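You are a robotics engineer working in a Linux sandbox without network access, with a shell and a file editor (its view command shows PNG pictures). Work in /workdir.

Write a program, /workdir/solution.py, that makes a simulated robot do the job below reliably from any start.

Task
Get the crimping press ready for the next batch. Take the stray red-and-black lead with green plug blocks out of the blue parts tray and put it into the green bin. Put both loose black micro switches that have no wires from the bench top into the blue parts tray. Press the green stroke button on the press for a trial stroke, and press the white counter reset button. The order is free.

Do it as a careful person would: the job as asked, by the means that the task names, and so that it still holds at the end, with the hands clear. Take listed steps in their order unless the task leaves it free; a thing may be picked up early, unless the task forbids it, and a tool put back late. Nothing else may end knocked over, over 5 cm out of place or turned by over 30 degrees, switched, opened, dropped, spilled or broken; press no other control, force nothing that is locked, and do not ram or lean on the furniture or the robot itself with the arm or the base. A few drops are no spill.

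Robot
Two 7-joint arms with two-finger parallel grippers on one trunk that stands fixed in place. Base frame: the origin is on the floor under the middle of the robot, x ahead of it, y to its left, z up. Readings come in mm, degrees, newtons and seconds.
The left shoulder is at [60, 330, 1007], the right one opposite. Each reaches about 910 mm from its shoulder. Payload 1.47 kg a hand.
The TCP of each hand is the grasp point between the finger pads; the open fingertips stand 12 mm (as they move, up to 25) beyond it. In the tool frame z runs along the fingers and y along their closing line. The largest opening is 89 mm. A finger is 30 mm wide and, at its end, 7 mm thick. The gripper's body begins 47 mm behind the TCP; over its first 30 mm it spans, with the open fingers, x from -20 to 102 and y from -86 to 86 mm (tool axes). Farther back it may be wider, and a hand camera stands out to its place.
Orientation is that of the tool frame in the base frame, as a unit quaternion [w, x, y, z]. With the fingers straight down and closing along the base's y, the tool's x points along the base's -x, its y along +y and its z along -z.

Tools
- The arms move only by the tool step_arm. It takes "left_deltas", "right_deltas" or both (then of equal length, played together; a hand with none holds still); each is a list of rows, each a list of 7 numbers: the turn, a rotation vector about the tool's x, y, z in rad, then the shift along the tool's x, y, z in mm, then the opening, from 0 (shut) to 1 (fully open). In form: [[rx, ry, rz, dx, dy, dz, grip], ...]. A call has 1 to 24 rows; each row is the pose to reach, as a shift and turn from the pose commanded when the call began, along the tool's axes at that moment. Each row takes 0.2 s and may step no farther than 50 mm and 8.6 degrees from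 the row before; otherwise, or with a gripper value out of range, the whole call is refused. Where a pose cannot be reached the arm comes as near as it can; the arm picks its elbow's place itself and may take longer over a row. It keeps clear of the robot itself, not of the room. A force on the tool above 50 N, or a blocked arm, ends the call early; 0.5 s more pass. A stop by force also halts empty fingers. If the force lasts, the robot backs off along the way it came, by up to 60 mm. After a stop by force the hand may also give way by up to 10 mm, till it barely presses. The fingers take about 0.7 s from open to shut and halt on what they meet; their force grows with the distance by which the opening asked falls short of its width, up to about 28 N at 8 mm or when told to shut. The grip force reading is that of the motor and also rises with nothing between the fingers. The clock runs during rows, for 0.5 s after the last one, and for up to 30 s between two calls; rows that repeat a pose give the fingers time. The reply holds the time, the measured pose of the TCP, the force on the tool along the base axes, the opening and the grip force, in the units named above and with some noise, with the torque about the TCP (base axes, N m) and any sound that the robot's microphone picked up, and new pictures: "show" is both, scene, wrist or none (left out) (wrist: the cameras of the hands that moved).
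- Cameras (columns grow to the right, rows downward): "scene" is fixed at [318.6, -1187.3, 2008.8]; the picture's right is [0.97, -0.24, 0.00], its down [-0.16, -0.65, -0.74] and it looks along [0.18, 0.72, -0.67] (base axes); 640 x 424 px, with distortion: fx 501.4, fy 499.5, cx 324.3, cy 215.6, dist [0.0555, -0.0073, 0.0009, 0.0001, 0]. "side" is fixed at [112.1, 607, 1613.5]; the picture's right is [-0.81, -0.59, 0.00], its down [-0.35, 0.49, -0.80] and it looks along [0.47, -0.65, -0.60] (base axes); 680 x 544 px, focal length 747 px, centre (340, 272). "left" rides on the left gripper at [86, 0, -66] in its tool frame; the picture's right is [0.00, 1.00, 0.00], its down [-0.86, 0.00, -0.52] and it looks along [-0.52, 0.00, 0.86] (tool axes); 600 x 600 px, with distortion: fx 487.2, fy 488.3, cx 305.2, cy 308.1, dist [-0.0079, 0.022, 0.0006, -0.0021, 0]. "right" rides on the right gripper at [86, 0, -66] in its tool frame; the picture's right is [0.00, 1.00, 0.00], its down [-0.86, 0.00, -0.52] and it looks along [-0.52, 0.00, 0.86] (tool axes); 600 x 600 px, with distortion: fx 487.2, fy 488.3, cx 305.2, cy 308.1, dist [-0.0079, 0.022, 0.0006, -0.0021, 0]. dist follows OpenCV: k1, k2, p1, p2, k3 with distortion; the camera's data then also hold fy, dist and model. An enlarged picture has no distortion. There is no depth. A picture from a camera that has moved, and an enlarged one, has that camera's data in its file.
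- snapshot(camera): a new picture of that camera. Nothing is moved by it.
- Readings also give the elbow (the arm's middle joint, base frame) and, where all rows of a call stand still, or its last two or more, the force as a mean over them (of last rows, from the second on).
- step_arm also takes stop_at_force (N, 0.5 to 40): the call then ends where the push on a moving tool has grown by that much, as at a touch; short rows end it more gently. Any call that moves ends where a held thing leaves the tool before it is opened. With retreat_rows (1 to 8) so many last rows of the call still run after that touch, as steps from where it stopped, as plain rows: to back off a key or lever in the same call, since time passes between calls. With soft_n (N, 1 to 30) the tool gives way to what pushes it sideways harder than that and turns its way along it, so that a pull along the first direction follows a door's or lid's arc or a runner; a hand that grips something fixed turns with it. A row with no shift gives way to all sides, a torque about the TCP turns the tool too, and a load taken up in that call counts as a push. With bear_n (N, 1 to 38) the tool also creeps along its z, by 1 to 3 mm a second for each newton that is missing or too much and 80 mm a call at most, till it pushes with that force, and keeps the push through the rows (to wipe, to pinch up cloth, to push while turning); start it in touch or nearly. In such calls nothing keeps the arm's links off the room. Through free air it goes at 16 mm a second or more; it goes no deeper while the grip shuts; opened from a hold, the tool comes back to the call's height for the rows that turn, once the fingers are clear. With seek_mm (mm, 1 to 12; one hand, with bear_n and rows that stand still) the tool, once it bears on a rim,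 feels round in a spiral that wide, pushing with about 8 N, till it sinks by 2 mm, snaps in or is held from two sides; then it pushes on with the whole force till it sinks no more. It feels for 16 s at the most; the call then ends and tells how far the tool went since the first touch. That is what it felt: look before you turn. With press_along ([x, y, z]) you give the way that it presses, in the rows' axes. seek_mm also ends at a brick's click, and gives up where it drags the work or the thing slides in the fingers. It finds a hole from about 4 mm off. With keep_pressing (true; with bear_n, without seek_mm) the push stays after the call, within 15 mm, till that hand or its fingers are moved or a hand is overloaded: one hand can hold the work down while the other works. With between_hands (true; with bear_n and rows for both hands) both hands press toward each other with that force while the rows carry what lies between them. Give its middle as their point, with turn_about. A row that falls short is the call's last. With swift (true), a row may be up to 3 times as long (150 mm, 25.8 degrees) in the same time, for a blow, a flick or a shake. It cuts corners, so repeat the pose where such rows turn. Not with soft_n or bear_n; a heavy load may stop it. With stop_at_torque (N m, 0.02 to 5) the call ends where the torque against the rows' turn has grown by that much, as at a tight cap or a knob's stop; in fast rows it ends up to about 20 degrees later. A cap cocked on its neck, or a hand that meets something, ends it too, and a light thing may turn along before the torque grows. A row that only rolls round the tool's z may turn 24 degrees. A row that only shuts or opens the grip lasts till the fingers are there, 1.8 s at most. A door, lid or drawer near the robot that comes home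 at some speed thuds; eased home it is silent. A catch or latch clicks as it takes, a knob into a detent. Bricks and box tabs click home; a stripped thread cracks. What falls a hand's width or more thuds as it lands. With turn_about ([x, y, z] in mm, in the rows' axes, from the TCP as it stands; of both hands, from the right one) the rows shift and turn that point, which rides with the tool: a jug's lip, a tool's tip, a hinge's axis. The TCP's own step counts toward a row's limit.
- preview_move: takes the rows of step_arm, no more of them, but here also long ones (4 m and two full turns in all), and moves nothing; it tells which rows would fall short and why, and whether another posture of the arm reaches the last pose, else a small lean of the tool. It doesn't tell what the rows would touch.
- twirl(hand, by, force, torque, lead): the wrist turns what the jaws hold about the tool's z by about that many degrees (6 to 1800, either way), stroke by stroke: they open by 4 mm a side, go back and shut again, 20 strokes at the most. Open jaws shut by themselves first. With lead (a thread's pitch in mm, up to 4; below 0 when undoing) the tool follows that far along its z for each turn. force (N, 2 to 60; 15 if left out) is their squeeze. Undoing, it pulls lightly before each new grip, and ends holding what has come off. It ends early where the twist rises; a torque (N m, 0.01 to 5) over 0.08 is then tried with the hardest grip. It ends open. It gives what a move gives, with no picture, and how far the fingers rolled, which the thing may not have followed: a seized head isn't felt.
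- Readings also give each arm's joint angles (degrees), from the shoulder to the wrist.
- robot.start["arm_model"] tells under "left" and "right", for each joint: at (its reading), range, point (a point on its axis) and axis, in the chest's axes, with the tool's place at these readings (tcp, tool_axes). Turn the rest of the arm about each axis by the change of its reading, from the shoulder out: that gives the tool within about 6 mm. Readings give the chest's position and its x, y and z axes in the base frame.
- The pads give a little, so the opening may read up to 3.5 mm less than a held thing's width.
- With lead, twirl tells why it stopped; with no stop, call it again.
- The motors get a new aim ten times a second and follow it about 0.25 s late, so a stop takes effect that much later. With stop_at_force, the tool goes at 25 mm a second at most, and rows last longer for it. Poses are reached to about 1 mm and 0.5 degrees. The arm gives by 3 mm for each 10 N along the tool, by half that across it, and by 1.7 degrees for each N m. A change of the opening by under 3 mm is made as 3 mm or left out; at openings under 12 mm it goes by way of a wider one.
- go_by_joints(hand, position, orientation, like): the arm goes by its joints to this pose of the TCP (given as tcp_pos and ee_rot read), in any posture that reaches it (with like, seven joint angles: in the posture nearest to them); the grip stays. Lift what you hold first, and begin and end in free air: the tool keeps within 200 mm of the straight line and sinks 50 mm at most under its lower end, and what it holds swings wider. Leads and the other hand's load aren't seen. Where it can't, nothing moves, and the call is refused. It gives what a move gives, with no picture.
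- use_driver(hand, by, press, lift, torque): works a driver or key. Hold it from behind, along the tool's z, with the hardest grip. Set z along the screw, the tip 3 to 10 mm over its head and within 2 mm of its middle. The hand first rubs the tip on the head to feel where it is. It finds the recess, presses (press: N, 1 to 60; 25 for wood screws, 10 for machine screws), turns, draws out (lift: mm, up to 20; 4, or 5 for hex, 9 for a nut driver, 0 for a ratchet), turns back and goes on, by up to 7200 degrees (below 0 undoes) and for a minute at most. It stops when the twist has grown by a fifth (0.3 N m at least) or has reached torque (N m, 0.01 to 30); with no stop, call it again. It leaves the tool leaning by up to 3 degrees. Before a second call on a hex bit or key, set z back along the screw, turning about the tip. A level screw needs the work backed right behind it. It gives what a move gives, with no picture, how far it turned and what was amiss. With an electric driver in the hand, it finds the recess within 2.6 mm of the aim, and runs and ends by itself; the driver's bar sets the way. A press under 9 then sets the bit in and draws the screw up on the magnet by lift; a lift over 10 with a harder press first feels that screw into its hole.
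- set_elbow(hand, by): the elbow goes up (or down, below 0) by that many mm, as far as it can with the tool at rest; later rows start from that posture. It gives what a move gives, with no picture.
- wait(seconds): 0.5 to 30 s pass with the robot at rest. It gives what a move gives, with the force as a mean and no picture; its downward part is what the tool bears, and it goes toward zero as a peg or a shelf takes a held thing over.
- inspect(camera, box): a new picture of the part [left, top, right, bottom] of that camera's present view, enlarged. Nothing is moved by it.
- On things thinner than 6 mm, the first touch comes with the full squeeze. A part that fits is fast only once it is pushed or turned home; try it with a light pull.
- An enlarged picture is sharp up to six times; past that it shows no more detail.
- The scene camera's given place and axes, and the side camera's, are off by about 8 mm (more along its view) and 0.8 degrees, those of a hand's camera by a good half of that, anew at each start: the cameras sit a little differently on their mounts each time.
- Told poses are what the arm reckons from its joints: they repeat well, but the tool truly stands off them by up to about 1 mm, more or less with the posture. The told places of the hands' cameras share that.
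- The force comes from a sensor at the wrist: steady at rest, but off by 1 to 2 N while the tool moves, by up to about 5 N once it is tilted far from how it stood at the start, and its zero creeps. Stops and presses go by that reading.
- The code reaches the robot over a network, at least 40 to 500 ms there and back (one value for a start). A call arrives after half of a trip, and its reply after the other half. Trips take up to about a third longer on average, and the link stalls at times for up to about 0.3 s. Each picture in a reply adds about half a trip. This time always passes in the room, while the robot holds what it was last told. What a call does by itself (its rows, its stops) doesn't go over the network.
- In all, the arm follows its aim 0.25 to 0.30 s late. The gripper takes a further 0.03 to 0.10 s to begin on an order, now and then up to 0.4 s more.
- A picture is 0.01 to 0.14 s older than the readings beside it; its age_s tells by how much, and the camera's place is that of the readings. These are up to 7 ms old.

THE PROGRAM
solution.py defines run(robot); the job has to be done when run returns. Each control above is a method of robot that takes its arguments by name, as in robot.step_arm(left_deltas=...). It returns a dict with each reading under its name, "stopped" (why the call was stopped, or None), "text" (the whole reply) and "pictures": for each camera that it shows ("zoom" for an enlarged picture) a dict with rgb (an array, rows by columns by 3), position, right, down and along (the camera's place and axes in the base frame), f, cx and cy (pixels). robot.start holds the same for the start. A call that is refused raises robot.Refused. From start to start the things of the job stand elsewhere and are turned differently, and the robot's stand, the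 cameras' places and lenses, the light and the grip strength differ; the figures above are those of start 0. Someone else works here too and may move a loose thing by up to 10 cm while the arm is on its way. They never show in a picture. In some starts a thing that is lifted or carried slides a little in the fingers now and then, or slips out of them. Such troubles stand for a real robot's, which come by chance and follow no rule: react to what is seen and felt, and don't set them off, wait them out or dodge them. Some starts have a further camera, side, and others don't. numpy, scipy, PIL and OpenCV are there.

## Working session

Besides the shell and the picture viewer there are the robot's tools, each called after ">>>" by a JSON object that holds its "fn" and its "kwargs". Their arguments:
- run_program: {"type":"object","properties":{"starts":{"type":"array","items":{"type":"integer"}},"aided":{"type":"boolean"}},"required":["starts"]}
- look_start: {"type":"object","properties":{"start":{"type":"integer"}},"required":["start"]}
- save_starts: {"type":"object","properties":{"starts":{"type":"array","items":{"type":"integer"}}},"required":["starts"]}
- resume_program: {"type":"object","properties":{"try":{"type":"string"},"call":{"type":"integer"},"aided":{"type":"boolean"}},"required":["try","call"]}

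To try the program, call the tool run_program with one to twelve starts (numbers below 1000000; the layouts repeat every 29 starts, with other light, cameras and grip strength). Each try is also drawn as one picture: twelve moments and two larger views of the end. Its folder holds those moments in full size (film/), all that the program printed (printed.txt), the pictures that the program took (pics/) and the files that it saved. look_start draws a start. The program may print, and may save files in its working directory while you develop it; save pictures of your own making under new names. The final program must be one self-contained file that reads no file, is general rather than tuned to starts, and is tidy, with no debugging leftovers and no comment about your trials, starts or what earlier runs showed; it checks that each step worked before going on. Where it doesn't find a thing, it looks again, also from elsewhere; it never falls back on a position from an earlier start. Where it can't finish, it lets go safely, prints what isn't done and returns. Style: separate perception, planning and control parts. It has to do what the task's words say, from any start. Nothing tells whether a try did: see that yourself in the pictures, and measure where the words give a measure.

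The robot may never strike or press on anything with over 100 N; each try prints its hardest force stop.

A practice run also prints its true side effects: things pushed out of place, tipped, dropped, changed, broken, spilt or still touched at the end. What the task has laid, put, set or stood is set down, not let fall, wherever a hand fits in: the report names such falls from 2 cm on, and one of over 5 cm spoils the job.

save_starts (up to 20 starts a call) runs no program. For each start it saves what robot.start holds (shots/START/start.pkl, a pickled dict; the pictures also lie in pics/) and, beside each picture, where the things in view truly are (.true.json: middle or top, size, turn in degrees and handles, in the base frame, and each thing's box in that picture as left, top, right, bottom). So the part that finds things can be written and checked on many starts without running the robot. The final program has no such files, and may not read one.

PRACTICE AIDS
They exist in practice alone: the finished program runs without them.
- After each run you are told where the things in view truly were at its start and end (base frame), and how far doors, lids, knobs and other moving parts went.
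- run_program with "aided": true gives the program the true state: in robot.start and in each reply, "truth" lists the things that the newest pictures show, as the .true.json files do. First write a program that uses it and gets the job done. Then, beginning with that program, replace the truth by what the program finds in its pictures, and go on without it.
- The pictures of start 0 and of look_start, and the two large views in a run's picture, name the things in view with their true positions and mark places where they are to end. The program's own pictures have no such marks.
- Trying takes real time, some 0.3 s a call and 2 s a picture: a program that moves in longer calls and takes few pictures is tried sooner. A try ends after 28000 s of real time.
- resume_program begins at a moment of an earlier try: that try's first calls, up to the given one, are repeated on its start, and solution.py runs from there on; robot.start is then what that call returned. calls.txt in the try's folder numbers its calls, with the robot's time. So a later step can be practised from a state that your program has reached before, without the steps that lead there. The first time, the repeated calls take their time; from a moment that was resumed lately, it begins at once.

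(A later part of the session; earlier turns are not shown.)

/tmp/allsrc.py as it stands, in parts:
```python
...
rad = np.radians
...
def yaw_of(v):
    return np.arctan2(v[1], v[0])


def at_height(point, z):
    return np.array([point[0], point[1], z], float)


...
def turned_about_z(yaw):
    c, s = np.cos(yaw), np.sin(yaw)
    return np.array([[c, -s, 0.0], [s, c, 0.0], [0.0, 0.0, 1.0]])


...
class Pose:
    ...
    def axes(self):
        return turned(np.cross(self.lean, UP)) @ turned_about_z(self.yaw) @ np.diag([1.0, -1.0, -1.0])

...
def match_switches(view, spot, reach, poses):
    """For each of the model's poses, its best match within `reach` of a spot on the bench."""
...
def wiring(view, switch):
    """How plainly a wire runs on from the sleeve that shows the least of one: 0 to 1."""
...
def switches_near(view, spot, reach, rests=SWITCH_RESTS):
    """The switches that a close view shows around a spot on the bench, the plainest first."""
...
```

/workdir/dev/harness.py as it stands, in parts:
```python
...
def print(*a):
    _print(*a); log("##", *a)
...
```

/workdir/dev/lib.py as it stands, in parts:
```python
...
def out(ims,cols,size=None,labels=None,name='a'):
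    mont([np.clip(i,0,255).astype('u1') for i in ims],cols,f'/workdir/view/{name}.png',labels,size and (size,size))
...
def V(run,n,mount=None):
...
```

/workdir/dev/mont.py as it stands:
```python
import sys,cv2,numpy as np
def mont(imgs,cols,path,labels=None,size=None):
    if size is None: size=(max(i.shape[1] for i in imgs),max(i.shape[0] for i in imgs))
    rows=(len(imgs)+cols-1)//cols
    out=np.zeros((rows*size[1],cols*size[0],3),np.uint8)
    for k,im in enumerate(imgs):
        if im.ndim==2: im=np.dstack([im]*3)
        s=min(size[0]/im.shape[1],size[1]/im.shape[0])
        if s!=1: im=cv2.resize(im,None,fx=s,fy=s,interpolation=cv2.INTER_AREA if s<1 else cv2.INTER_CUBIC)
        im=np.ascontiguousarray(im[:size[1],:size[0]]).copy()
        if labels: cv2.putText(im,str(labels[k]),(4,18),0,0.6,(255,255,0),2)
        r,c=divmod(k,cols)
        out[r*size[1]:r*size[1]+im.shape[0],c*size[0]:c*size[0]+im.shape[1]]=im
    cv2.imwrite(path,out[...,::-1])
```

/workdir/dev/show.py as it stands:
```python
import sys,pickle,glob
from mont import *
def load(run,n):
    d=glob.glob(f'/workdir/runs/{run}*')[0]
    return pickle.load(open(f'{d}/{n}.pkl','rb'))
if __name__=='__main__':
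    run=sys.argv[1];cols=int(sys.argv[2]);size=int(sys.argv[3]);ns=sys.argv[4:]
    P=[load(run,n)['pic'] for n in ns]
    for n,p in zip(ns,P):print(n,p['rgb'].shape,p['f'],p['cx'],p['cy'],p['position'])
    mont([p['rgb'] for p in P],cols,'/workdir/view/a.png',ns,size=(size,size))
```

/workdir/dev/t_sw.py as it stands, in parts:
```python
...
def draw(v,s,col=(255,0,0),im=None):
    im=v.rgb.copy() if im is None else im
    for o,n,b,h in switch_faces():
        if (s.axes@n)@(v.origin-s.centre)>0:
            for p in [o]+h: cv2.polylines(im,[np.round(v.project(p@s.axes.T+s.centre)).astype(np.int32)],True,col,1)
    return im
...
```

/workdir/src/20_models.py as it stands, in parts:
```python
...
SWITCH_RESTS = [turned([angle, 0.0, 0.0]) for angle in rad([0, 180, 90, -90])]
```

```bash
cd /workdir && cat src/85_pressjob.py src/90_benchjob.py src/99_run.py; cat dev/build.sh dev/harness.py dev/lib.py dev/summ.py
```

```text
class Unfinished(Exception):
    """A step could not be done."""


class PressJob:
    """Finds the panel with the left hand and presses its two buttons."""

    STANDOFF = 45.0

    def __init__(self, robot):
        self.arm = Arm(robot, "left", rest_roll=np.pi)
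        self.panel = None

    @staticmethod
    def _facing(position, pitch, turn=0.0, roll=0.0):
        """Fingers ahead, `pitch` below level, with the camera under them."""
        return Pose(np.asarray(position, float), np.pi + turn + roll, (np.pi / 2 - pitch) * heading(turn))

    def _go(self, pose, **options):
        if not self.arm.move(pose, **options):
            raise Unfinished("the left arm could not get to its pose")

    def _search(self):
        """Look ahead from one place after another; yields rough places of the stroke button."""
        shoulder = self.arm.reach.shoulder
        for y, z in ((-60, 175), (-170, 175), (70, 175), (-60, 100), (-60, 250)):
            self.arm.move(self._facing(shoulder + [280, y, z], rad(31)))
            found = controls_in(self.arm.look())
            if found is not None:
                yield found[0]

    def find_panel(self):
        for rough in self._search():
            pictures = [self.arm.look().picture]
            x = self.arm.pose.position[0]
            for y, z, turn, roll in ((-45, 50, 12, -20), (95, 50, -15, -25), (25, 110, 0, 10)):
                self.arm.move(self._facing([x + 25, rough[1] + y, rough[2] + z], rad(31 + (z - 50) / 4), rad(turn), rad(roll)))
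                pictures.append(self.arm.look().picture)
            self.arm.mount, _ = calibrate(pictures, heading(0.0))
            self.panel = locate_panel([View(picture, self.arm.mount) for picture in pictures])
            if self.panel is not None:
                return
        raise Unfinished("the press's panel was not found")

    def _before(self, button, distance):
        """The pose with the shut fingertips at a distance in front of a button's face."""
        pose = self._facing(button, 0.0, self.panel.press.yaw)
        return pose.backed(BUTTON_HEIGHT + tip_length(0.0) + distance)

    def _read_counter(self):
        self._go(self._before(self.panel.stroke - 10 * UP, 80.0))
        return counter_digits(self.arm.look(), self.panel)

    def _push(self, button):
        """Touch a button and push it home by small steps. True if it clicked."""
        arm = self.arm
        self._go(self._before(button, self.STANDOFF))
        self._go(self._before(button, 12.0), stride=15.0, tolerance=1.5)
        inward, unloaded = arm.pose.axes[:, 2], arm.force
        arm.feel(self._before(button, -10.0), force=1.5, stride=1.0)
        clicked, limit = False, 42.0
        for _ in range(24):
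            push = (unloaded - arm.force) @ inward
            if "click" in arm.heard and not clicked:
                clicked, limit = True, min(limit, push + 5.0)
            if push > limit:
                break
            arm.nudge(inward)
        self._go(self._before(button, self.STANDOFF), stride=15.0)
        return clicked

    def trial_stroke(self):
        self.arm.set_opening(0.0)
        before = self._read_counter()
        for _ in range(3):
            clicked = self._push(self.panel.stroke)
            if counter_changed(before, self._read_counter()) or clicked:
                return
        raise Unfinished("the trial stroke did not happen")

    def reset_counter(self):
        for _ in range(3):
            clicked = self._push(self.panel.reset)
            if counter_is_zero(self._read_counter()) or clicked:
                return
        raise Unfinished("the counter was not reset")

    def park(self):
        shoulder, position = self.arm.reach.shoulder, self.arm.pose.position
        self.arm.move(self._facing([shoulder[0] + 290, position[1], shoulder[2] + 175], rad(35)))
        self.arm.move(self._facing(shoulder + [230, 110, 200], rad(55)))



class Setback(Exception):
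    """An attempt failed in a way that a fresh look may mend."""


class BenchJob:
    """Moves the lead and the switches with the right hand."""

    ATTEMPTS = 7
    # Points on the bench in the press's frame, with the camera's side and tilt in degrees.
    SURVEY = ((-110, -320, 130, 22), (-70, -480, 90, 25), (-20, -330, -5, 25), (20, -300, -100, 22),
              (-80, -700, -100, 24), (-60, -670, -10, 22), (-80, -700, 120, 24))

    def __init__(self, robot, press):
        self.arm = Arm(robot, "right", rest_roll=0.0)
        self.cell = Cell(press, press.origin[2] - PRESS_HEIGHT)
        self.calibrated = False
        self.views = []              # of the last survey; emptied when things may have changed
        self.spots = None            # places from that survey that may hold a loose switch
        self.other_leads = None      # the ferrites of the leads that belong on the bench
        self.set_down = []           # where switches were put into the tray
        self.failed_grasps = []
        self.holding = False

    @property
    def planner(self):
        return Planner(self.arm.reach, self.cell.obstacles)

    # ---- moving and looking

    def _go(self, pose, load=NO_LOAD):
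        route = pose and self.planner.route(self.arm.pose, pose, self.arm.opening, load)
        if not route:
            raise Setback("there is no free way")
        for step in route:
            arrived = self.arm.move(step)
            self._check_load()
            if not arrived:
                raise Setback("the arm fell short")

    def _check_load(self):
        if self.holding and self.arm.is_empty:
            self.holding = False
            raise Setback("it slipped out of the fingers")

    def _look_at(self, target, yaw, tilt, distance, load=NO_LOAD):
        self._go(self.planner.viewpoint(target, yaw, tilt, distance), load)
        return self.arm.look()

    def _survey(self, turn=0.0):
        """Look over the bench from all sides, and find the tray and the bin."""
        self.arm.set_opening(FULL_OPENING)
        views = []
        for x, y, yaw, tilt in self.SURVEY:
            with suppress(Setback):
                views.append(self._look_at(self.cell.bench.to_base([x, y, 0.0]), rad(yaw) + turn, rad(tilt), 490))
        if not self.calibrated:
            self.arm.mount, details = calibrate([view.picture for view in views], -UP)
            level = bench_level(details, self.cell.level)
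            self.calibrated, self.cell.level = level is not None, level or self.cell.level
            views = [view.remounted(self.arm.mount) for view in views]
        for model in (TRAY, BIN):
            placement = find_container(views, model, self.cell.level)
            if placement is None:
                raise Setback("the tray or the bin was not found")
            self.cell.places[model] = placement
        self.views, self.spots = views, None

    def _find_again(self, model, load=NO_LOAD):
        """Look at a container from two sides, to place it anew."""
        middle = self.cell.places[model].to_base([0.0, 0.0, model.height / 2])
        bearing = self.arm.reach.bearing(middle)
        views = [self._look_at(middle, bearing + rad(side), rad(20), 470, load) for side in (100, -100)]
        placement = find_container(views, model, self.cell.level)
        if placement is None:
            raise Setback("the tray or the bin was not found")
        self.cell.places[model] = placement

    # ---- picking up and setting down

    def _hover(self, grasp):
        if grasp is None:
            raise Setback("there is no room for a grasp")
        self.arm.set_opening(grasp.opening)
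        self._go(grasp.pose.backed(HOVER))
        return self.arm.look()

    def _take(self, grasp, rise):
        """Feel down to the support, come up by `rise`, shut the fingers and lift."""
        arm = self.arm
        if not arm.move(grasp.pose.backed(18.0), stride=15.0, tolerance=0.8):
            raise Setback("the way down was blocked")
        arm.touch(grasp.pose.backed(-9.0), rise)
        if abs(grasp.pose.axes[2, 1]) > 0.14:        # one finger is lower: closer together, they get deeper
            arm.set_opening(grasp.width + 2.0)
            arm.touch(arm.pose.backed(-6.0), 0.0, stride=0.6)
        arm.set_opening(0.0)
        if arm.is_empty or arm.width > grasp.width + 4:
            raise Setback("the grasp missed")
        self.holding = True
        snagged = arm.feel(arm.pose.backed(14.0), force=5.0)
        self._check_load()
        if snagged or not arm.move(grasp.pose.backed(HOVER), stride=15.0):
            self._check_load()
            raise Setback("it does not come free")

    def _release(self, above):
        self.arm.set_opening(self.arm.width + 6.0)
        self.holding = False
        self.arm.feel(self.arm.pose.backed(10.0), force=6.0)
        self.arm.move(above, stride=20.0)

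    def _put(self, model, plan, height, load):
        """Carry the load over a container, make sure that it still stands there, and set the load down."""
        arm = self.arm
        for _ in range(4):
            pose = plan()
            if pose is None:
                raise Setback("there is no room to set it down")
            above = pose.shifted(height * UP)
            self._go(above, load)
            if is_still_there(arm.look(), model, self.cell.places[model]):
                arm.move(above, tolerance=0.8)
                if not arm.feel(pose.shifted(16 * UP), force=6.0, stride=5.0):
                    arm.touch(pose.shifted(-12 * UP), 0.0)
                self._check_load()
                if arm.pose.position[2] < pose.position[2] + 14:
                    self._release(above)
                    return pose.position
                arm.move(above, stride=20.0)
            self._find_again(model, load)
        raise Setback("the way into the container was blocked")

    def _back_off(self):
        """Set down whatever is held, right where the hand is, and lift the hand clear."""
        arm = self.arm
        if self.holding and not arm.is_empty:
            arm.touch(replace(arm.pose, position=at_height(arm.pose.position, self.cell.level)), 0.0, stride=3.0)
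        if arm.opening == 0.0:
            arm.set_opening(arm.width + 6.0)
        self.holding = False
        if arm.pose.position[2] < self.cell.level + BIN.height + 70:
            arm.move(arm.pose.backed(25.0), stride=15.0)
            top = at_height(arm.pose.position, self.cell.level + BIN.height + 90)
            arm.move(self.planner.within_reach(replace(arm.pose, position=top)), stride=20.0)

    def _persist(self, step, name):
        """Try a step until it works, with a new survey after each setback."""
        for attempt in range(self.ATTEMPTS):
            try:
                if not self.views:
                    self._survey(rad((0, 25, -25)[attempt % 3]))
                return step(attempt)
            except Setback as setback:
                print(f"{name}: {setback}")
                self._back_off()
                self.views = []
        raise Unfinished(f"gave up after {self.ATTEMPTS} attempts")

    # ---- the lead

    def _stray_lead(self, views):
        """The plainest lead in the views that is not one of those that belong on the bench."""
        leads = sorted((lead for view in views for lead in leads_in(view, self.cell)), key=lambda lead: -lead.likeness)
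        if self.other_leads is None:
            self.other_leads = [lead.ferrite.origin for lead in leads if self.cell.holder(lead.ferrite.origin) is None]
        for lead in leads:
            place = lead.ferrite.origin
            if self.cell.holder(place) or all(np.linalg.norm(place - other) > 35 for other in self.other_leads):
                return lead
        raise Setback("the lead was not found")

    def _lies_in_bin(self, lead):
        return bool(np.all(BIN.holds(self.cell.places[BIN], lead.outline)))

    def _look_for_lead(self, place, attempt):
        side = self.arm.reach.bearing(place) + rad((120, -120, 60)[attempt % 3])
        return self._stray_lead([self._look_at(place, side, rad(15), 380)])

    def _move_lead(self, attempt):
        try:
            place = self._stray_lead(self.views).ferrite.origin
        except Setback:
            place = self.cell.places[(BIN, TRAY)[attempt % 2]].origin
        lead = self._look_for_lead(place, attempt)
        if self._lies_in_bin(lead):
            return
        view = self._hover(plan_lead_grasp(self.planner, lead))
        seen = leads_near(view, lead.ferrite.origin, 12)
        if not seen or abs(np.sin(seen[0].ferrite.yaw - lead.ferrite.yaw)) > 0.25:
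            raise Setback("it has moved")
        grasp = plan_lead_grasp(self.planner, seen[0])
        if grasp is None or self.arm.miss(grasp.pose.backed(HOVER)) > 25:
            self._hover(grasp)
        self._take(grasp, rise=0.3)
        load, opening = as_load(lead, grasp.pose), self.arm.width + 6
        place = self._put(BIN, lambda: plan_into_bin(self.planner, self.cell, opening, load), OVER_BIN, load)
        self.arm.set_opening(FULL_OPENING)
        if not self._lies_in_bin(self._look_for_lead(at_height(place, self.cell.level), attempt)):
            raise Setback("it does not lie wholly in the bin")

    def move_lead(self):
        self._persist(self._move_lead, "lead")

    # ---- the switches

    def _shows_well(self, view, spot):
        sight = view.origin - spot
        return (np.linalg.norm(sight) < 460 and unit(sight)[2] > 0.78 and self.planner.has_sight(view.origin, spot)
                and view.sees(Plan(spot, 40, 20).points).all())

    def _find_loose_switch(self, attempt):
        """Enlarge one spot after another until a switch without wires shows."""
        if self.spots is None:
            self.spots = busy_spots(self.views, self.cell)
        self.arm.set_opening(FULL_OPENING)
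        view = None
        while self.spots:
            spot = self.spots.pop(0)
            if view is None or not self._shows_well(view, spot):
                side = self.arm.reach.bearing(spot) + rad((90, -90, 0)[attempt % 3])
                if self.planner.viewpoint(spot, side, rad(22), 360) is None:
                    continue
                view = self._look_at(spot, side, rad(22), 360)
            close = self.arm.zoom(view, spot, 62)
            for switch in switches_near(close, spot, 20):
                if switch.is_loose:
                    return switch, Clutter(close, switch, self.cell.level)
        raise Setback("no loose switch was found")

    def _move_switch(self, attempt):
        switch, clutter = self._find_loose_switch(attempt)
        grasp = plan_switch_grasp(self.planner, switch, clutter, self.cell.level, self.failed_grasps)
        view = self._hover(grasp)
        seen = confirmed(view, switch, self.cell.level)
        if seen is None:
            raise Setback("it has moved")
        self.failed_grasps.append(grasp)
        self._take(replace(grasp, pose=grasp.pose.shifted(seen.centre - switch.centre)), rise=0.8)
        self.failed_grasps = []
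        load, opening = (switch.points - grasp.pose.position) @ grasp.pose.axes, self.arm.width + 6
        self.set_down.append(self._put(
            TRAY, lambda: plan_into_tray(self.planner, self.cell, self.arm.pose, opening, self.set_down), OVER_TRAY, load))

    def move_switch(self):
        self._persist(self._move_switch, "switch")

    def park(self):
        self._back_off()
        with suppress(Setback):
            self._go(Pose(self.arm.reach.shoulder + [300.0, 0.0, 150.0], 0.0))


def run(robot):
    undone = []

    def do(step, name):
        try:
            step()
        except (Unfinished, robot.Refused) as reason:
            undone.append(name)
            print(f"Not done: {name} ({reason})")

    press = PressJob(robot)
    do(press.find_panel, "finding the press, and with it the whole job")
    if press.panel is not None:
        do(press.trial_stroke, "the trial stroke")
        do(press.reset_counter, "the counter reset")
    do(press.park, "parking the left hand")
    if press.panel is not None:
        bench = BenchJob(robot, press.panel.press)
        do(bench.move_lead, "the lead into the bin")
        do(bench.move_switch, "the first switch into the tray")
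        do(bench.move_switch, "the second switch into the tray")
        do(bench.park, "parking the right hand")
    if not undone:
        print("The press is ready.")
#!/bin/bash
# build.sh            -> clean solution;  build.sh dev [extra.py] -> with logging harness
cd /workdir
cat src/*.py > solution.py
if [ "$1" = dev ]; then cat dev/harness.py >> solution.py; [ -n "$2" ] && cat dev/$2 >> solution.py; fi
python3 -c "import solution" && wc -l solution.py


# ---- development harness (not part of the solution) ----
import pickle as _pk, time as _time
np.set_printoptions(precision=1, suppress=True, linewidth=170)
_N, _print = [0], print
def log(*a):
    with open("log.txt", "a") as f: _print(*a, file=f)
def print(*a):
    _print(*a); log("##", *a)
def dump(tag, obj):
    _N[0] += 1
    _pk.dump(obj, open(f"d{_N[0]:03d}_{tag}.pkl", "wb"))
def plain(v):
    return dict(picture=v.picture, hidden=np.packbits(v.hidden), mount=getattr(v, "mount", None))
_play0, _look0, _zoom0, _read0 = Arm._play, Arm.look, Arm.zoom, Arm._read
def _read(self, reply):
    _read0(self, reply); self.reply = reply
def _play(self, poses, **o):
    _play0(self, poses, **o)
    log(f"  {self.side[0]} t{self.reply['time']:.0f} n{len(poses)}", self.pose.position, f"y{np.degrees(self.pose.yaw):.0f} l{np.degrees(np.linalg.norm(self.pose.lean)):.0f} m{self.miss(poses[-1]):.1f}",
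          np.round(self.reply[self.side + '_joint angles']).astype(int), "F", self.force, f"w{self.width}", "e", np.round(self.reply[self.side + '_elbow']).astype(int), self.heard, "STOP" if self.stopped and "as much as was asked" in self.stopped else self.stopped or "")
def _look(self):
    v = _look0(self); v.mount = self.mount; dump("look_" + self.side, plain(v)); log("  look", _N[0]); return v
def _zoom(self, view, point, hw):
    v = _zoom0(self, view, point, hw); v.mount = self.mount; dump("zoom", dict(plain(v), point=point)); log("  zoom", _N[0], point); return v
Arm._play, Arm.look, Arm.zoom, Arm._read = _play, _look, _zoom, _read
def _show(r):
    if isinstance(r, (list, tuple)): return "[" + "; ".join(_show(x) for x in r[:6]) + f"]{len(r)}"
    if isinstance(r, Placement): return f"{r.origin} {np.degrees(r.yaw):.1f}"
    if isinstance(r, Panel): return _show(r.press)
    if isinstance(r, Lead): return f"{_show(r.ferrite)} s{r.likeness:.2f} n{len(r.outline)}"
    if isinstance(r, Switch): return f"{r.centre} y{np.degrees(yaw_of(r.axes[:,0])):.0f} up{r.axes[2].round()} s{r.likeness:.2f} w{r.wiring:.2f}"
    if isinstance(r, Grasp): return f"{_show(r.pose)} o{r.opening:.1f} w{r.width:.1f}"
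    if isinstance(r, Pose): return f"{r.position} y{np.degrees(r.yaw):.0f} lean{np.degrees(r.lean[:2])}"
    if isinstance(r, np.ndarray) and r.size > 8: return str(r.shape)
    return str(r)
def _trace(name):
    f = globals()[name]
    def g(*a, **k):
        t = _time.process_time(); r = f(*a, **k); log(f"> {name} {_time.process_time()-t:.1f}s", _show(r)); return r
    globals()[name] = g
for _n in ("locate_panel counter_changed counter_is_zero calibrate bench_level find_container is_still_there leads_near busy_spots switches_near confirmed "
           "plan_lead_grasp plan_switch_grasp plan_into_bin plan_into_tray").split():
    _trace(_n)
_survey0 = BenchJob._survey
def _survey(self, *a):
    try: _survey0(self, *a)
    finally: dump("cal", dict(mount=self.arm.mount, level=self.cell.level, press=(self.cell.press.origin, self.cell.press.yaw),
                              places={("tray" if m is TRAY else "bin"): (p.origin, p.yaw) for m, p in self.cell.places.items()}))
BenchJob._survey = _survey
import glob,sys,pickle,time
src=''.join(open(f).read() for f in sorted(glob.glob('/workdir/src/*.py')))
open('/tmp/allsrc.py','w').write(src)
sys.path.insert(0,'/tmp')
from allsrc import *
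from mont import mont
from show import load
np.set_printoptions(precision=2,suppress=True,linewidth=160)
def out(ims,cols,size=None,labels=None,name='a'):
    mont([np.clip(i,0,255).astype('u1') for i in ims],cols,f'/workdir/view/{name}.png',labels,size and (size,size))
import os
def V(run,n,mount=None):
    f=glob.glob(f'/workdir/runs/{run}*/d{n:03d}_*.pkl')[0]
    d=pickle.load(open(f,'rb'))
    if 'picture' not in d: return d
    v=View(d['picture'],d['mount'] if mount is None else mount)
    v.hidden=np.unpackbits(d['hidden'])[:v.hidden.size].reshape(v.hidden.shape)>0
    v.point=d.get('point')
    return v
import sys,glob,re
for d in sorted(glob.glob(f'/workdir/runs/{sys.argv[1]}*')):
    L=open(d+'/log.txt').read().split('\n'); print('==',d.split('/')[-1])
    ez=min(int(re.search(r' e \[ *-?\d+ +-?\d+ +(\d+)\]',l).group(1)) for l in L if re.search(r' e \[',l))
    o=[];pw=None
    for l in L:
        if l.startswith('##'): o.append(l[3:])
        elif l.startswith('> bench_level'): o.append('L'+l.split()[-1][:5])
        elif l.startswith('> counter') and 'True' not in l: o.append(l[2:])
        elif l.startswith('> is_still') and 'True' not in l: o.append('MOVED')
        elif l.startswith('> plan_switch_grasp'): o.append('SG'+l[l.index(' lean'):] if 'lean' in l else 'SG None')
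        elif l.startswith('> confirmed'): o.append('c'+(l[l.index(' s0'):l.index(' w')] if 'up' in l else ' None'))
        elif l.startswith('  zoom'): o.append('z')
        elif l.startswith('  r '):
            w=float(re.search(r' w([\d.-]+)',l).group(1)); z=re.search(r'\[ *\S+ +\S+ +([\d.]+) *\]',l).group(1)
            if 'STOP' in l: o.append(f'@{float(z):.0f}')
            elif 'stopped' in l: o.append('!'+l[l.index('stopped'):][:100])
            if pw and w<pw-1.2 and w<26.5: o.append(f'w{w}')
            pw=w
        elif l.startswith('  l ') and 'stopped' in l: o.append('!'+l[l.index('stopped'):][:100])
    print('  ',f'e{ez}',' '.join(o).replace('z z','zz').replace('z z','zz'))
```

```bash
cd /workdir && ls runs | tail -15; grep -n -E '^(>|##|  look|  zoom)' runs/007_start11*/log.txt | sed -n '18,50p'; cat dev/t_sw.py | head -30
```

```text
005_start7
006_start0
006_start5
007_start1
007_start11
007_start14
007_start16
007_start2
007_start20
007_start21
007_start22
007_start27
007_start4
007_start7
007_start8
58:  look 14
60:  look 15
61:> calibrate 4.1s [[-0.2  1.7  2.6  0.   0.  -0. ]; (187, 3)]2
62:> bench_level 0.0s 746.8284651449653
63:> find_container 0.3s [754.7 -39.3 746.8] 101.1
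64:> find_container 0.2s [ 522.4 -569.7  746.8] 83.9
65:> leads_near 0.3s []0
66:> leads_near 0.4s [[ 731.9 -363.   753.8] -86.5 s0.54 n69]1
67:> leads_near 0.4s [[ 731.4 -362.8  753.8] -86.6 s0.53 n71]1
68:> leads_near 0.4s [[ 731.9 -362.8  753.8] -87.2 s0.60 n161]1
69:> leads_near 0.4s [[716.8 -69.8 818.8] -73.3 s0.72 n82]1
70:> leads_near 0.3s [[ 732.  -362.7  753.8] -87.4 s0.60 n158]1
71:> leads_near 0.3s [[717.4 -68.3 818.8] -73.3 s0.76 n208]1
72:> leads_near 0.3s []0
73:> leads_near 0.4s [[ 732.1 -360.9  753.8] -87.8 s0.65 n100; [ 812.1 -360.9  753.8] -87.0 s0.65 n110]2
74:> leads_near 0.4s [[717.  -67.7 818.8] -73.0 s0.68 n262]1
75:> leads_near 0.4s [[ 732.5 -361.2  753.8] -87.8 s0.66 n100; [ 810.1 -360.4  753.8] -87.0 s0.65 n112]2
76:> leads_near 0.4s [[ 730.8 -358.6  753.8] -87.6 s0.59 n155]1
77:> leads_near 0.3s []0
78:> leads_near 0.4s [[ 730.3 -357.7  753.8] -87.8 s0.71 n151; [ 811.1 -357.7  753.8] -87.3 s0.74 n123]2
79:> leads_near 0.4s [[ 730.8 -357.9  753.8] -87.7 s0.69 n152; [ 810.8 -357.9  753.8] -87.1 s0.73 n122]2
80:> leads_near 0.3s [[ 729.2 -359.7  753.8] -87.9 s0.59 n138]1
81:> leads_near 0.3s [[ 729.4 -359.8  753.8] -88.0 s0.58 n135]1
83:  look 17
84:> leads_near 0.4s [[717.3 -71.2 818.8] -73.5 s0.68 n227]1
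85:> leads_near 0.3s []0
86:> plan_lead_grasp 0.1s [716.7 -71.3 837.3] y107 lean[1.9 0.6] o27.0 w16.0
89:  look 18
90:> leads_near 0.2s [[718.1 -74.4 818.8] -72.6 s0.71 n97]1
91:> plan_lead_grasp 0.1s [717.5 -74.5 837.3] y107 lean[1.9 0.6] o27.0 w16.0
98:> plan_into_bin 2.8s [ 521.3 -566.9  777.4] y252 lean[-1.9 -5.7]
103:  look 19
104:> is_still_there 0.0s True
from lib import *
def fieldim(f):
    a=np.arctan2(f[...,1],f[...,0]); m=np.hypot(f[...,0],f[...,1])
    return cv2.cvtColor(np.dstack([(a%(2*np.pi))/np.pi*90,0*m+255,m*255]).astype('u1'),cv2.COLOR_HSV2RGB)
def draw(v,s,col=(255,0,0),im=None):
    im=v.rgb.copy() if im is None else im
    for o,n,b,h in switch_faces():
        if (s.axes@n)@(v.origin-s.centre)>0:
            for p in [o]+h: cv2.polylines(im,[np.round(v.project(p@s.axes.T+s.centre)).astype(np.int32)],True,col,1)
    return im
if __name__=='__main__':
    poses=[turned_about_z(y)@r for r in SWITCH_RESTS for y in rad(np.arange(0,360,6))]
    ims=[];lab=[]
    for run,ns in [('005_start7',[21,25,26,30]),('005_start6',[21,26,31]),('005_start5',[23,27,31])]:
        for n in ns:
            v=V(run,n); t=time.time()
            r=list(match_switches(v,at_height(v.point,750),10,poses))
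            sc=np.array([s.likeness for s in r]).reshape(4,-1)
            b=max(r,key=lambda s:s.likeness)
            print(run,n,sc.max(1),b.centre-v.point,time.time()-t)
            pl=Plan(b.centre,19,0.4)
            ims+=[draw(v,b),np.hstack([fieldim(edge_field(v.laid_out(pl),0.4)),fieldim(np.pad(drawn_switch(b.axes,unit(v.origin-b.centre),0.4),((1,1),(1,1),(0,0))))])]
    ims=[cv2.resize(i,(600,300),interpolation=cv2.INTER_NEAREST) if i.shape[1]<300 else cv2.resize(i,(300,300)) for i in ims]
    rows=[np.hstack(ims[k:k+4]) for k in range(0,20,4)]
    cv2.imwrite('/workdir/view/a.png',np.vstack(rows)[...,::-1])
```

```bash
cd /workdir && grep -n -E '^(>|##|  zoom)' runs/007_start8*/log.txt | grep -v -E 'find_container|leads_near' | sed -n '10,90p' | cut -c1-230
```

```text
104:> is_still_there 0.0s True
118:> busy_spots 2.2s [[412.6 -58.8 753.5]; [390.6  56.2 753.5]; [ 420.6 -102.8  753.5]; [ 465.6 -107.8  753.5]; [477.6 119.2 753.5]; [509.6  18.2 753.5]]23
122:  zoom 22 [412.6 -58.8 753.5]
123:> switches_near 0.9s [[416.2 -61.6 756.7] y-76 up[0. 0. 1.] s0.55 w0.86]1
124:  zoom 23 [390.6  56.2 753.5]
125:> switches_near 0.9s [[389.4  58.6 756.8] y-126 up[ 0.  0. -1.] s0.48 w0.04]1
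126:> switches_near 0.7s [[389.4  58.6 756.8] y-126 up[ 0.  0. -1.] s0.48 w0.04]1
127:> plan_switch_grasp 0.6s [389.4  58.6 778. ] y54 lean[0. 0.] o32.3 w20.3
131:> confirmed 0.0s None
132:## switch: it has moved
155:> busy_spots 2.2s [[ 465.6 -107.8  753.5]; [ 420.6 -101.8  753.5]; [392.6  53.2 753.5]; [377.6 119.2 753.5]; [419.6 131.2 753.5]; [419.6 -58.8 753.5]]29
160:  zoom 34 [ 465.6 -107.8  753.5]
161:> switches_near 1.0s [[ 469.6 -109.8  756.7] y-60 up[0. 0. 1.] s0.70 w0.95]1
162:  zoom 35 [ 420.6 -101.8  753.5]
163:> switches_near 1.0s [[ 425.8 -103.8  756.7] y-26 up[0. 0. 1.] s0.72 w0.01]1
164:> switches_near 0.7s [[ 425.8 -103.8  756.7] y-26 up[0. 0. 1.] s0.72 w0.01]1
165:> plan_switch_grasp 0.5s [ 425.8 -103.8  778. ] y-26 lean[0. 0.] o32.3 w20.3
169:> confirmed 0.0s [ 426.6 -104.2  756.7] y-26 up[0. 0. 1.] s0.60 w1.00
177:> plan_into_tray 0.0s [658.4 -73.7 843.3] y-26 lean[0. 0.]
182:> is_still_there 0.0s True
198:  zoom 39 [392.6  53.2 753.5]
199:> switches_near 1.0s [[391.   56.8 756.8] y-132 up[ 0.  0. -1.] s0.50 w0.59]1
200:  zoom 40 [377.6 119.2 753.5]
201:> switches_near 0.9s [[372.8 119.6 756.7] y-106 up[0. 0. 1.] s0.73 w0.87]1
202:  zoom 41 [419.6 131.2 753.5]
203:> switches_near 0.9s [[404.4 136.  763.7] y-10 up[ 0. -1.  0.] s0.35 w0.04]1
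204:  zoom 42 [419.6 -58.8 753.5]
205:> switches_near 0.9s [[416.4 -61.6 756.7] y-76 up[0. 0. 1.] s0.50 w0.86]1
210:  zoom 44 [ 653.6 -196.8  753.5]
211:> switches_near 0.9s []0
214:  zoom 46 [493.6  54.2 753.5]
215:> switches_near 1.0s [[497.6  56.2 756.7] y-86 up[0. 0. 1.] s0.38 w0.84]1
216:  zoom 47 [452.6  92.2 753.5]
217:> switches_near 1.0s [[454.2  94.2 756.7] y-112 up[0. 0. 1.] s0.48 w0.90]1
218:  zoom 48 [477.6 116.2 753.5]
219:> switches_near 0.9s []0
220:  zoom 49 [510.6  11.2 753.5]
221:> switches_near 1.0s [[525.   21.6 756.7] y-84 up[0. 0. 1.] s0.60 w0.91; [513.4  -9.2 756.8] y-82 up[ 0.  0. -1.] s0.67 w0.78]2
222:  zoom 50 [392.6 133.2 753.5]
223:> switches_near 1.0s [[372.2 118.8 756.7] y-106 up[0. 0. 1.] s0.66 w0.95]1
227:  zoom 52 [521.6  23.2 753.5]
228:> switches_near 1.0s [[525.6  22.  756.7] y-86 up[0. 0. 1.] s0.67 w0.82; [507.6  13.6 763.7] y-84 up[0. 1. 0.] s0.45 w0.86; [507.2  25.2 763.7] y98 up[0. 1. 0.] s0.41 w0.49]3
229:  zoom 53 [441.6   5.2 753.5]
230:> switches_near 1.0s [[450.    3.6 756.8] y-90 up[ 0.  0. -1.] s0.73 w0.88; [430.    1.2 763.7] y-112 up[ 0. -1.  0.] s0.52 w0.02; [456.4  -6.  763.7] y2 up[0. 1. 0.] s0.39 w0.02]3
231:> switches_near 0.7s [[450.    3.6 756.8] y-90 up[ 0.  0. -1.] s0.73 w0.88; [452.   34.8 756.7] y-112 up[0. 0. 1.] s0.53 w0.81]2
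232:> plan_switch_grasp 0.5s [430.    1.2 778.5] y68 lean[0. 0.] o18.5 w6.5
237:> confirmed 0.0s None
238:## switch: it has moved
259:> busy_spots 2.3s [[ 465.6 -107.8  753.5]; [390.6  57.2 753.5]; [410.6 -58.8 753.5]; [378.6 118.2 753.5]; [418.6 129.2 753.5]; [452.6  92.2 753.5]]26
264:  zoom 64 [ 465.6 -107.8  753.5]
265:> switches_near 1.0s [[ 470.  -109.8  756.7] y-60 up[0. 0. 1.] s0.69 w0.95]1
268:  zoom 66 [390.6  57.2 753.5]
269:> switches_near 1.0s [[389.4  58.  756.8] y-128 up[ 0.  0. -1.] s0.35 w0.76]1
270:  zoom 67 [410.6 -58.8 753.5]
271:> switches_near 1.0s [[415.  -61.2 756.7] y-76 up[0. 0. 1.] s0.65 w0.93]1
272:  zoom 68 [378.6 118.2 753.5]
273:> switches_near 1.0s [[372.2 119.4 756.7] y-106 up[0. 0. 1.] s0.68 w0.93; [379.  108.2 763.7] y-14 up[0. 1. 0.] s0.38 w0.09]2
274:  zoom 69 [418.6 129.2 753.5]
275:> switches_near 1.0s []0
276:  zoom 70 [452.6  92.2 753.5]
277:> switches_near 0.9s [[454.6  94.2 756.7] y-112 up[0. 0. 1.] s0.48 w0.90]1
278:  zoom 71 [477.6 117.2 753.5]
279:> switches_near 1.0s [[480.8  97.2 763.7] y-94 up[0. 1. 0.] s0.38 w0.90; [458.8  97.2 756.8] y-20 up[ 0.  0. -1.] s0.35 w0.01]2
280:  zoom 72 [512.6  16.2 753.5]
281:> switches_near 1.2s [[525.4  21.8 756.7] y-86 up[0. 0. 1.] s0.71 w0.89; [506.6  18.6 763.7] y-88 up[0. 1. 0.] s0.41 w0.89; [506.6  -1.  763.7] y90 up[ 0. -1.  0.] s0.35 w0.01]3
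284:  zoom 74 [ 655.6 -196.8  753.5]
285:> switches_near 1.0s []0
288:  zoom 76 [493.6  52.2 753.5]
289:> switches_near 1.0s [[496.   57.4 756.7] y-90 up[0. 0. 1.] s0.39 w0.95]1
292:  zoom 78 [392.6 133.2 753.5]
293:> switches_near 1.0s [[372.2 119.6 756.7] y-106 up[0. 0. 1.] s0.68 w0.92; [382.6 114.  763.7] y-102 up[0. 1. 0.] s0.34 w0.93]2
298:  zoom 80 [ 734.6 -192.8  753.5]
299:> switches_near 1.0s []0
302:  zoom 82 [441.6   5.2 753.5]
303:> switches_near 1.1s [[450.4   3.6 756.8] y-90 up[ 0.  0. -1.] s0.75 w0.90; [430.    1.2 763.7] y-112 up[ 0. -1.  0.] s0.52 w0.03; [456.8  -6.4 763.7] y-6 up[0. 1. 0.] s0.39 w0.01]3
304:> switches_near 0.8s [[450.4   3.6 756.8] y-90 up[ 0.  0. -1.] s0.75 w0.90; [452.   35.2 756.7] y-112 up[0. 0. 1.] s0.54 w0.83]2
305:> plan_switch_grasp 0.5s [430.    1.2 778.5] y68 lean[0. 0.] o18.5 w6.5
309:> confirmed 0.0s None
310:## switch: it has moved
333:> busy_spots 2.4s [[414.6 -57.8 753.5]; [ 467.6 -107.8  753.5]; [390.6  55.2 753.5]; [ 656.6 -190.8  753.5]; [415.6 132.2 753.5]; [373.6 122.2 753.5]]26
337:  zoom 93 [414.6 -57.8 753.5]
```

```bash
cd /workdir/dev && cat > /tmp/v1.py <<'E'
import sys; sys.path.insert(0,'/workdir/dev')
from lib import *
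ims=[V('007_start8',53).rgb,V('007_start8',54).rgb,V('007_start8',23).rgb,V('007_start11',26).rgb,V('007_start11',27).rgb,V('007_start8',24).rgb]
out(ims,3,520)
E
python3 /tmp/v1.py; grep -n -E '^(>|##|  look|  zoom)' ../runs/007_start11*/log.txt | sed -n '50,70p' | cut -c1-200
```

```text
104:> is_still_there 0.0s True
116:  look 20
117:> leads_near 0.3s [[ 516.5 -573.2  757.8] 73.2 s0.72 n85]1
118:> busy_spots 2.2s [[ 431.4 -283.   746.8]; [ 667.4 -274.   746.8]; [ 455.4 -113.   746.8]; [ 516.4 -157.   746.8]; [467.4  85.  746.8]; [525.4  66.  746.8]]27
121:  look 21
122:  zoom 22 [ 431.4 -283.   746.8]
123:> switches_near 0.9s [[ 431.  -286.6  750. ] y-98 up[0. 0. 1.] s0.66 w0.03]1
124:> switches_near 0.6s [[ 431.  -286.6  750. ] y-98 up[0. 0. 1.] s0.66 w0.03]1
125:> plan_switch_grasp 0.5s [ 431.  -286.6  771.4] y82 lean[0. 0.] o32.3 w20.3
128:  look 23
129:> confirmed 0.0s [ 430.2 -288.6  750. ] y-98 up[0. 0. 1.] s0.61 w1.00
136:> plan_into_tray 0.0s [ 717.1 -158.8  836.7] y82 lean[0. 0.]
140:  look 24
141:> is_still_there 0.0s True
153:  look 25
154:  zoom 26 [ 667.4 -274.   746.8]
155:> switches_near 1.0s [[ 666.6 -277.6  750. ] y-92 up[0. 0. 1.] s0.71 w0.04]1
156:> switches_near 0.7s [[ 666.6 -277.6  750. ] y-92 up[0. 0. 1.] s0.71 w0.04]1
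157:> plan_switch_grasp 0.5s [ 666.4 -282.6  771.4] y88 lean[0. 0.] o32.3 w20.3
162:  look 27
163:> confirmed 0.0s None
```

View /workdir/view/a.png

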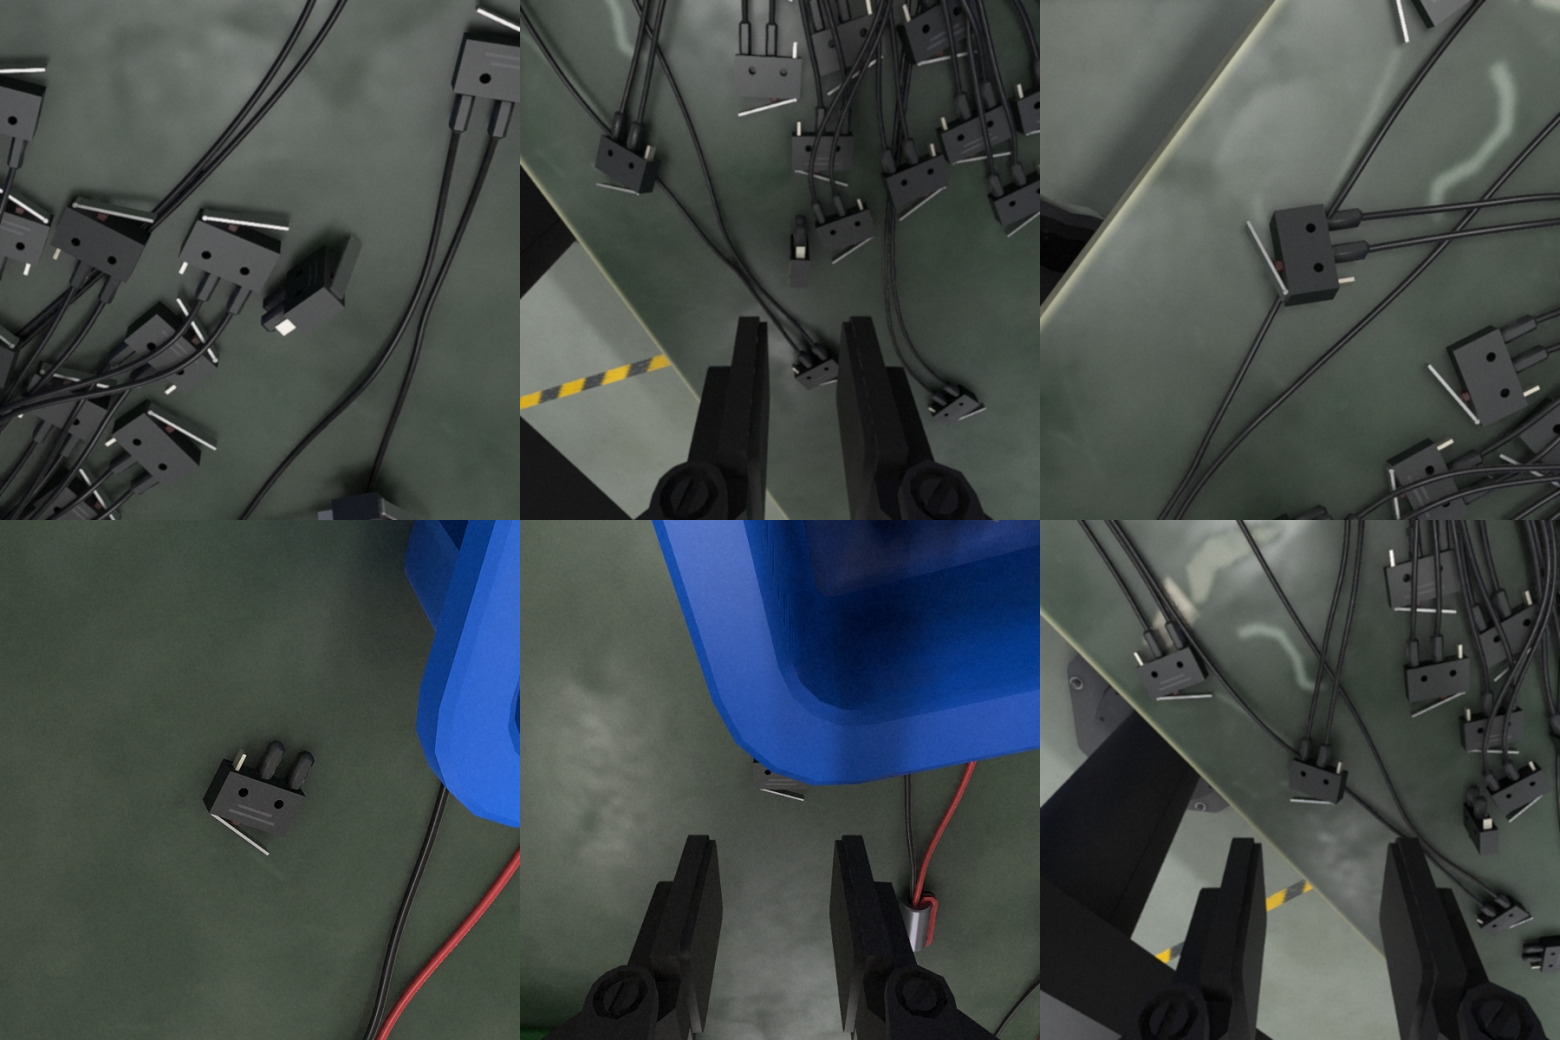

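```bash
cd /workdir/dev && cat > /tmp/v2.py <<'E'
import sys; sys.path.insert(0,'/workdir/dev')
from lib import *
from t_sw import draw, fieldim
lev=753.5
v=V('007_start8',23)
poses=[turned_about_z(y)@r for r in SWITCH_RESTS for y in rad(np.arange(0,360,6))]
r=sorted(match_switches(v,at_height(v.point,lev),10,poses),key=lambda s:-s.likeness)
for s in r[:10]: print(s.centre,round(np.degrees(yaw_of(s.axes[:,0]))),s.axes[2].round(),round(s.likeness,2),round(wiring(v,s),2))
ims=[draw(v,r[0])[150:450,150:450]]
v=V('007_start8',53); sw=[s for s in switches_near(v,at_height(v.point,lev),20) if s.is_loose][0]
ims.append(draw(v,sw)[150:450,200:500])
h=V('007_start8',54)
turns = [turned_about_z(yaw) @ sw.axes for yaw in rad(np.arange(-8, 9, 2))]
a=max(match_switches(h, at_height(sw.centre, lev), 6.0, turns), key=lambda m: m.likeness)
print(a.centre,a.likeness,wiring(h,a))
ims.append(draw(h,a)[220:360,250:390]); ims.append(h.rgb[220:360,250:390].astype(float)*2)
out(ims,4,390)
E
python3 /tmp/v2.py; grep -n -E 'plan_into_tray|no free way|plan_switch_grasp|find_container|locate_panel' ../runs/007_start20*/log.txt | head -12 | cut -c1-200; grep -n -B8 -A6 'no free way' ../runs/007_start20*/log.txt | head -40 | cut -c1-220
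```

```text
[389.39  58.59 756.8 ] -126 [ 0.  0. -1.] 0.48 0.04
[389.39  58.59 756.7 ] -126 [0. 0. 1.] 0.47 0.85
[390.59  57.39 756.8 ] -132 [ 0.  0. -1.] 0.41 0.9
[388.99  58.99 756.7 ] -132 [0. 0. 1.] 0.4 0.43
[389.39  58.59 756.8 ] -120 [ 0.  0. -1.] 0.39 0.04
[388.99  57.79 756.8 ] -138 [ 0.  0. -1.] 0.39 0.88
[389.79  58.59 756.7 ] -120 [0. 0. 1.] 0.37 0.81
[388.19  57.79 756.8 ] -144 [ 0.  0. -1.] 0.34 0.75
[388.99  57.79 756.7 ] -114 [0. 0. 1.] 0.3 0.71
[390.19  56.99 756.7 ] -138 [0. 0. 1.] 0.29 0.05
[430.39   1.59 763.7 ] 0.36972713470458984 0.12327762693166733
11:> locate_panel 0.1s [ 610.   196.7 1128.8] -0.3
64:> find_container 0.3s [756.5 -42.4 753.2] 101.6
65:> find_container 0.2s [ 505.3 -624.5  753.2] 179.5
123:> plan_switch_grasp 0.5s [ 613.3 -318.1  777.7] y8 lean[0. 0.] o32.3 w20.3
135:> plan_into_tray 0.0s [ 719.7 -162.2  843. ] y8 lean[0. 0.]
155:> plan_switch_grasp 0.5s [429.9 -64.9 777.7] y86 lean[0. 0.] o32.3 w20.3
167:> plan_into_tray 0.0s [690.4 -18.5 843. ] y86 lean[0. 0.]
168:## switch: there is no free way
189:> find_container 0.3s [755.3 -41.8 753.2] 101.5
190:> find_container 0.2s [ 505.7 -623.7  753.2] -0.4
203:> plan_switch_grasp 0.5s [431.1 -65.3 777.7] y86 lean[0. 0.] o32.3 w20.3
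217:> plan_into_tray 0.0s [689.2 -17.9 843. ] y86 lean[0. 0.]
160-  r t209 n3 [429.7 -63.2 795.9] y86 l0 m1.0 [ 61  15 -25 131  11  36 -58] F [0.2 0.  0. ] w32.4 e [ 139 -234 1277]  
161-  r t210 n1 [429.8 -64.4 796. ] y86 l0 m0.4 [ 61  15 -25 131  11  36 -58] F [0.2 0.  0.1] w32.4 e [ 139 -234 1278]  
162-  r t214 n23 [430.  -63.6 774.7] y86 l0 m6.0 [ 60  18 -23 131  13  32 -60] F [0.3 0.1 0.3] w32.4 e [ 147 -222 1270]  STOP
163-  r t216 n3 [430.  -63.6 775.5] y86 l0 m0.1 [ 60  18 -23 131  13  33 -60] F [ 0.  -0.3 -0.2] w32.4 e [ 147 -222 1270]  
164-  r t217 n3 [430.  -63.6 775.5] y86 l0 m0.0 [ 60  18 -23 131  13  33 -60] F [ 0.1 -0.2 -0.1] w20.5 e [ 147 -222 1270]  
165-  r t219 n7 [430.1 -63.8 789.2] y86 l0 m0.4 [ 60  16 -24 131  12  34 -58] F [ 0.1  0.3 -0.1] w20.5 e [ 142 -230 1275]  
166-  r t221 n4 [429.2 -64.2 838.2] y86 l0 m0.8 [ 61   9 -26 130   6  42 -55] F [ 0.1  0.2 -0.3] w20.5 e [ 125 -260 1289]  
167-> plan_into_tray 0.0s [690.4 -18.5 843. ] y86 lean[0. 0.]
168:## switch: there is no free way
169-  r t227 n24 [430.1 -63.9 775.3] y86 l0 m7.5 [ 58  18 -22 132  12  32 -60] F [0.3 0.  0.6] w20.5 e [ 149 -225 1271]  STOP
170-  r t228 n3 [430.1 -63.9 775.3] y86 l0 m0.3 [ 58  18 -22 132  12  32 -60] F [0.1 0.  0.2] w20.5 e [ 149 -225 1271]  
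171-  r t230 n3 [430.1 -63.8 775.3] y86 l0 m0.1 [ 58  18 -22 132  12  32 -60] F [ 0.1  0.1 -0.1] w26.5 e [ 149 -225 1271]  
172-  r t231 n2 [430.  -64.6 800.6] y86 l0 m0.8 [ 59  14 -23 131   9  36 -57] F [ 0.1  0.1 -0.3] w26.5 e [ 139 -240 1279]  
173-  r t233 n9 [429.5 -64.4 968.1] y86 l0 m0.5 [ 59  -3 -22 120  -1  63 -50] F [ 0.2  0.1 -0.4] w26.5 e [  94 -312 1302]  
174-  r t235 n3 [429.6 -64.4 968.3] y86 l0 m0.2 [ 59  -3 -22 120  -1  63 -50] F [ 0.3  0.2 -0.2] w88.8 e [  94 -312 1302]  
--
210-  r t290 n1 [431.6 -65.5 796.2] y86 l0 m1.7 [ 78  19 -42 131  21  37 -66] F [0.  0.3 0. ] w32.4 e [ 122 -210 1272]  
211-  r t291 n1 [430.2 -64.6 795.5] y86 l0 m0.7 [ 78  19 -42 131  20  37 -65] F [0.6 0.3 0.4] w32.4 e [ 121 -209 1272]  
212-  r t296 n23 [430.2 -64.1 774.7] y86 l0 m6.0 [ 76  22 -39 131  24  34 -68] F [-0.2  0.2  0.7] w32.4 e [ 128 -197 1265]  STOP
213-  r t297 n3 [430.3 -64.  775.8] y86 l0 m0.3 [ 76  21 -39 131  24  34 -68] F [0.1 0.1 0.3] w32.4 e [ 128 -198 1265]  
214-  r t299 n3 [430.4 -64.  775.7] y86 l0 m0.3 [ 76  21 -39 131  24  34 -68] F [0.  0.  0.1] w20.5 e [ 128 -198 1265]  
215-  r t301 n8 [430.1 -64.4 789.5] y86 l0 m0.5 [ 77  19 -41 131  22  36 -66] F [0.1 0.2 0. ] w20.5 e [ 124 -208 1271]  
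216-  r t303 n4 [430.7 -64.3 838.1] y86 l0 m0.6 [ 80  12 -45 130  12  42 -60] F [0.4 0.2 0.3] w20.5 e [ 114 -242 1286]  
217-> plan_into_tray 0.0s [689.2 -17.9 843. ] y86 lean[0. 0.]
218:## switch: there is no free way
219-  r t309 n24 [430.4 -64.5 775.3] y86 l0 m7.5 [ 75  22 -39 131  24  35 -68] F [ 0.  -0.1  0.6] w20.5 e [ 129 -198 1265]  STOP
220-  r t310 n3 [430.4 -64.4 775.3] y86 l0 m0.1 [ 75  22 -39 131  24  35 -68] F [-0.1  0.2  0.4] w20.5 e [ 129 -197 1265]  
221-  r t312 n3 [430.3 -64.6 775.3] y86 l0 m0.4 [ 76  22 -39 131  24  35 -68] F [-0.1  0.1  0.3] w26.5 e [ 128 -197 1264]  
222-  r t313 n2 [430.1 -64.2 800.8] y86 l0 m0.6 [ 78  18 -42 131  19  38 -64] F [0.  0.  0.3] w26.5 e [ 121 -215 1275]  
223-  r t315 n9 [431.1 -64.4 968.5] y86 l0 m1.1 [ 80  -3 -44 119  -3  63 -48] F [0.1 0.2 0.3] w26.5 e [  99 -316 1302]  
224-  r t317 n3 [430.2 -64.8 968.3] y86 l0 m1.0 [ 80  -4 -44 120  -3  63 -48] F [0.1 0.2 0.3] w88.3 e [  99 -317 1302]  
--
261-  r t365 n3 [431.5 -65.8 795.8] y86 l0 m0.9 [ 55  15 -19 131   8  35 -56] F [0.3 0.2 0.5] w32.4 e [ 144 -240 1278]  
262-  r t366 n1 [431.  -64.6 795.7] y86 l0 m0.8 [ 55  15 -19 131   8  35 -56] F [0.4 0.2 0.5] w32.4 e [ 144 -240 1278]  
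263-  r t371 n23 [429.9 -65.5 774.6] y86 l0 m5.9 [ 54  18 -18 132  10  32 -57] F [0.4 0.3 0.5] w32.4 e [ 153 -230 1272]  STOP
264-  r t372 n3 [429.9 -65.4 775.5] y86 l0 m0.4 [ 54  17 -18 132  10  32 -57] F [0.3 0.3 0.3] w32.4 e [ 152 -230 1272]  
265-  r t373 n3 [430.  -65.2 775.4] y86 l0 m0.2 [ 54  17 -18 132  10  32 -57] F [0.2 0.2 0.1] w20.5 e [ 152 -231 1272]  
266-  r t376 n8 [430.9 -65.4 790.2] y86 l0 m1.2 [ 54  15 -18 132   9  34 -56] F [-0.2 -0.1  0.2] w20.5 e [ 147 -238 1277]  
267-  r t377 n4 [430.4 -65.6 837.1] y86 l0 m0.9 [ 54   9 -19 130   5  42 -54] F [0.  0.2 0. ] w20.5 e [ 129 -263 1289]  
268-> plan_into_tray 0.0s [688.5 -17.9 843. ] y86 lean[0. 0.]
```

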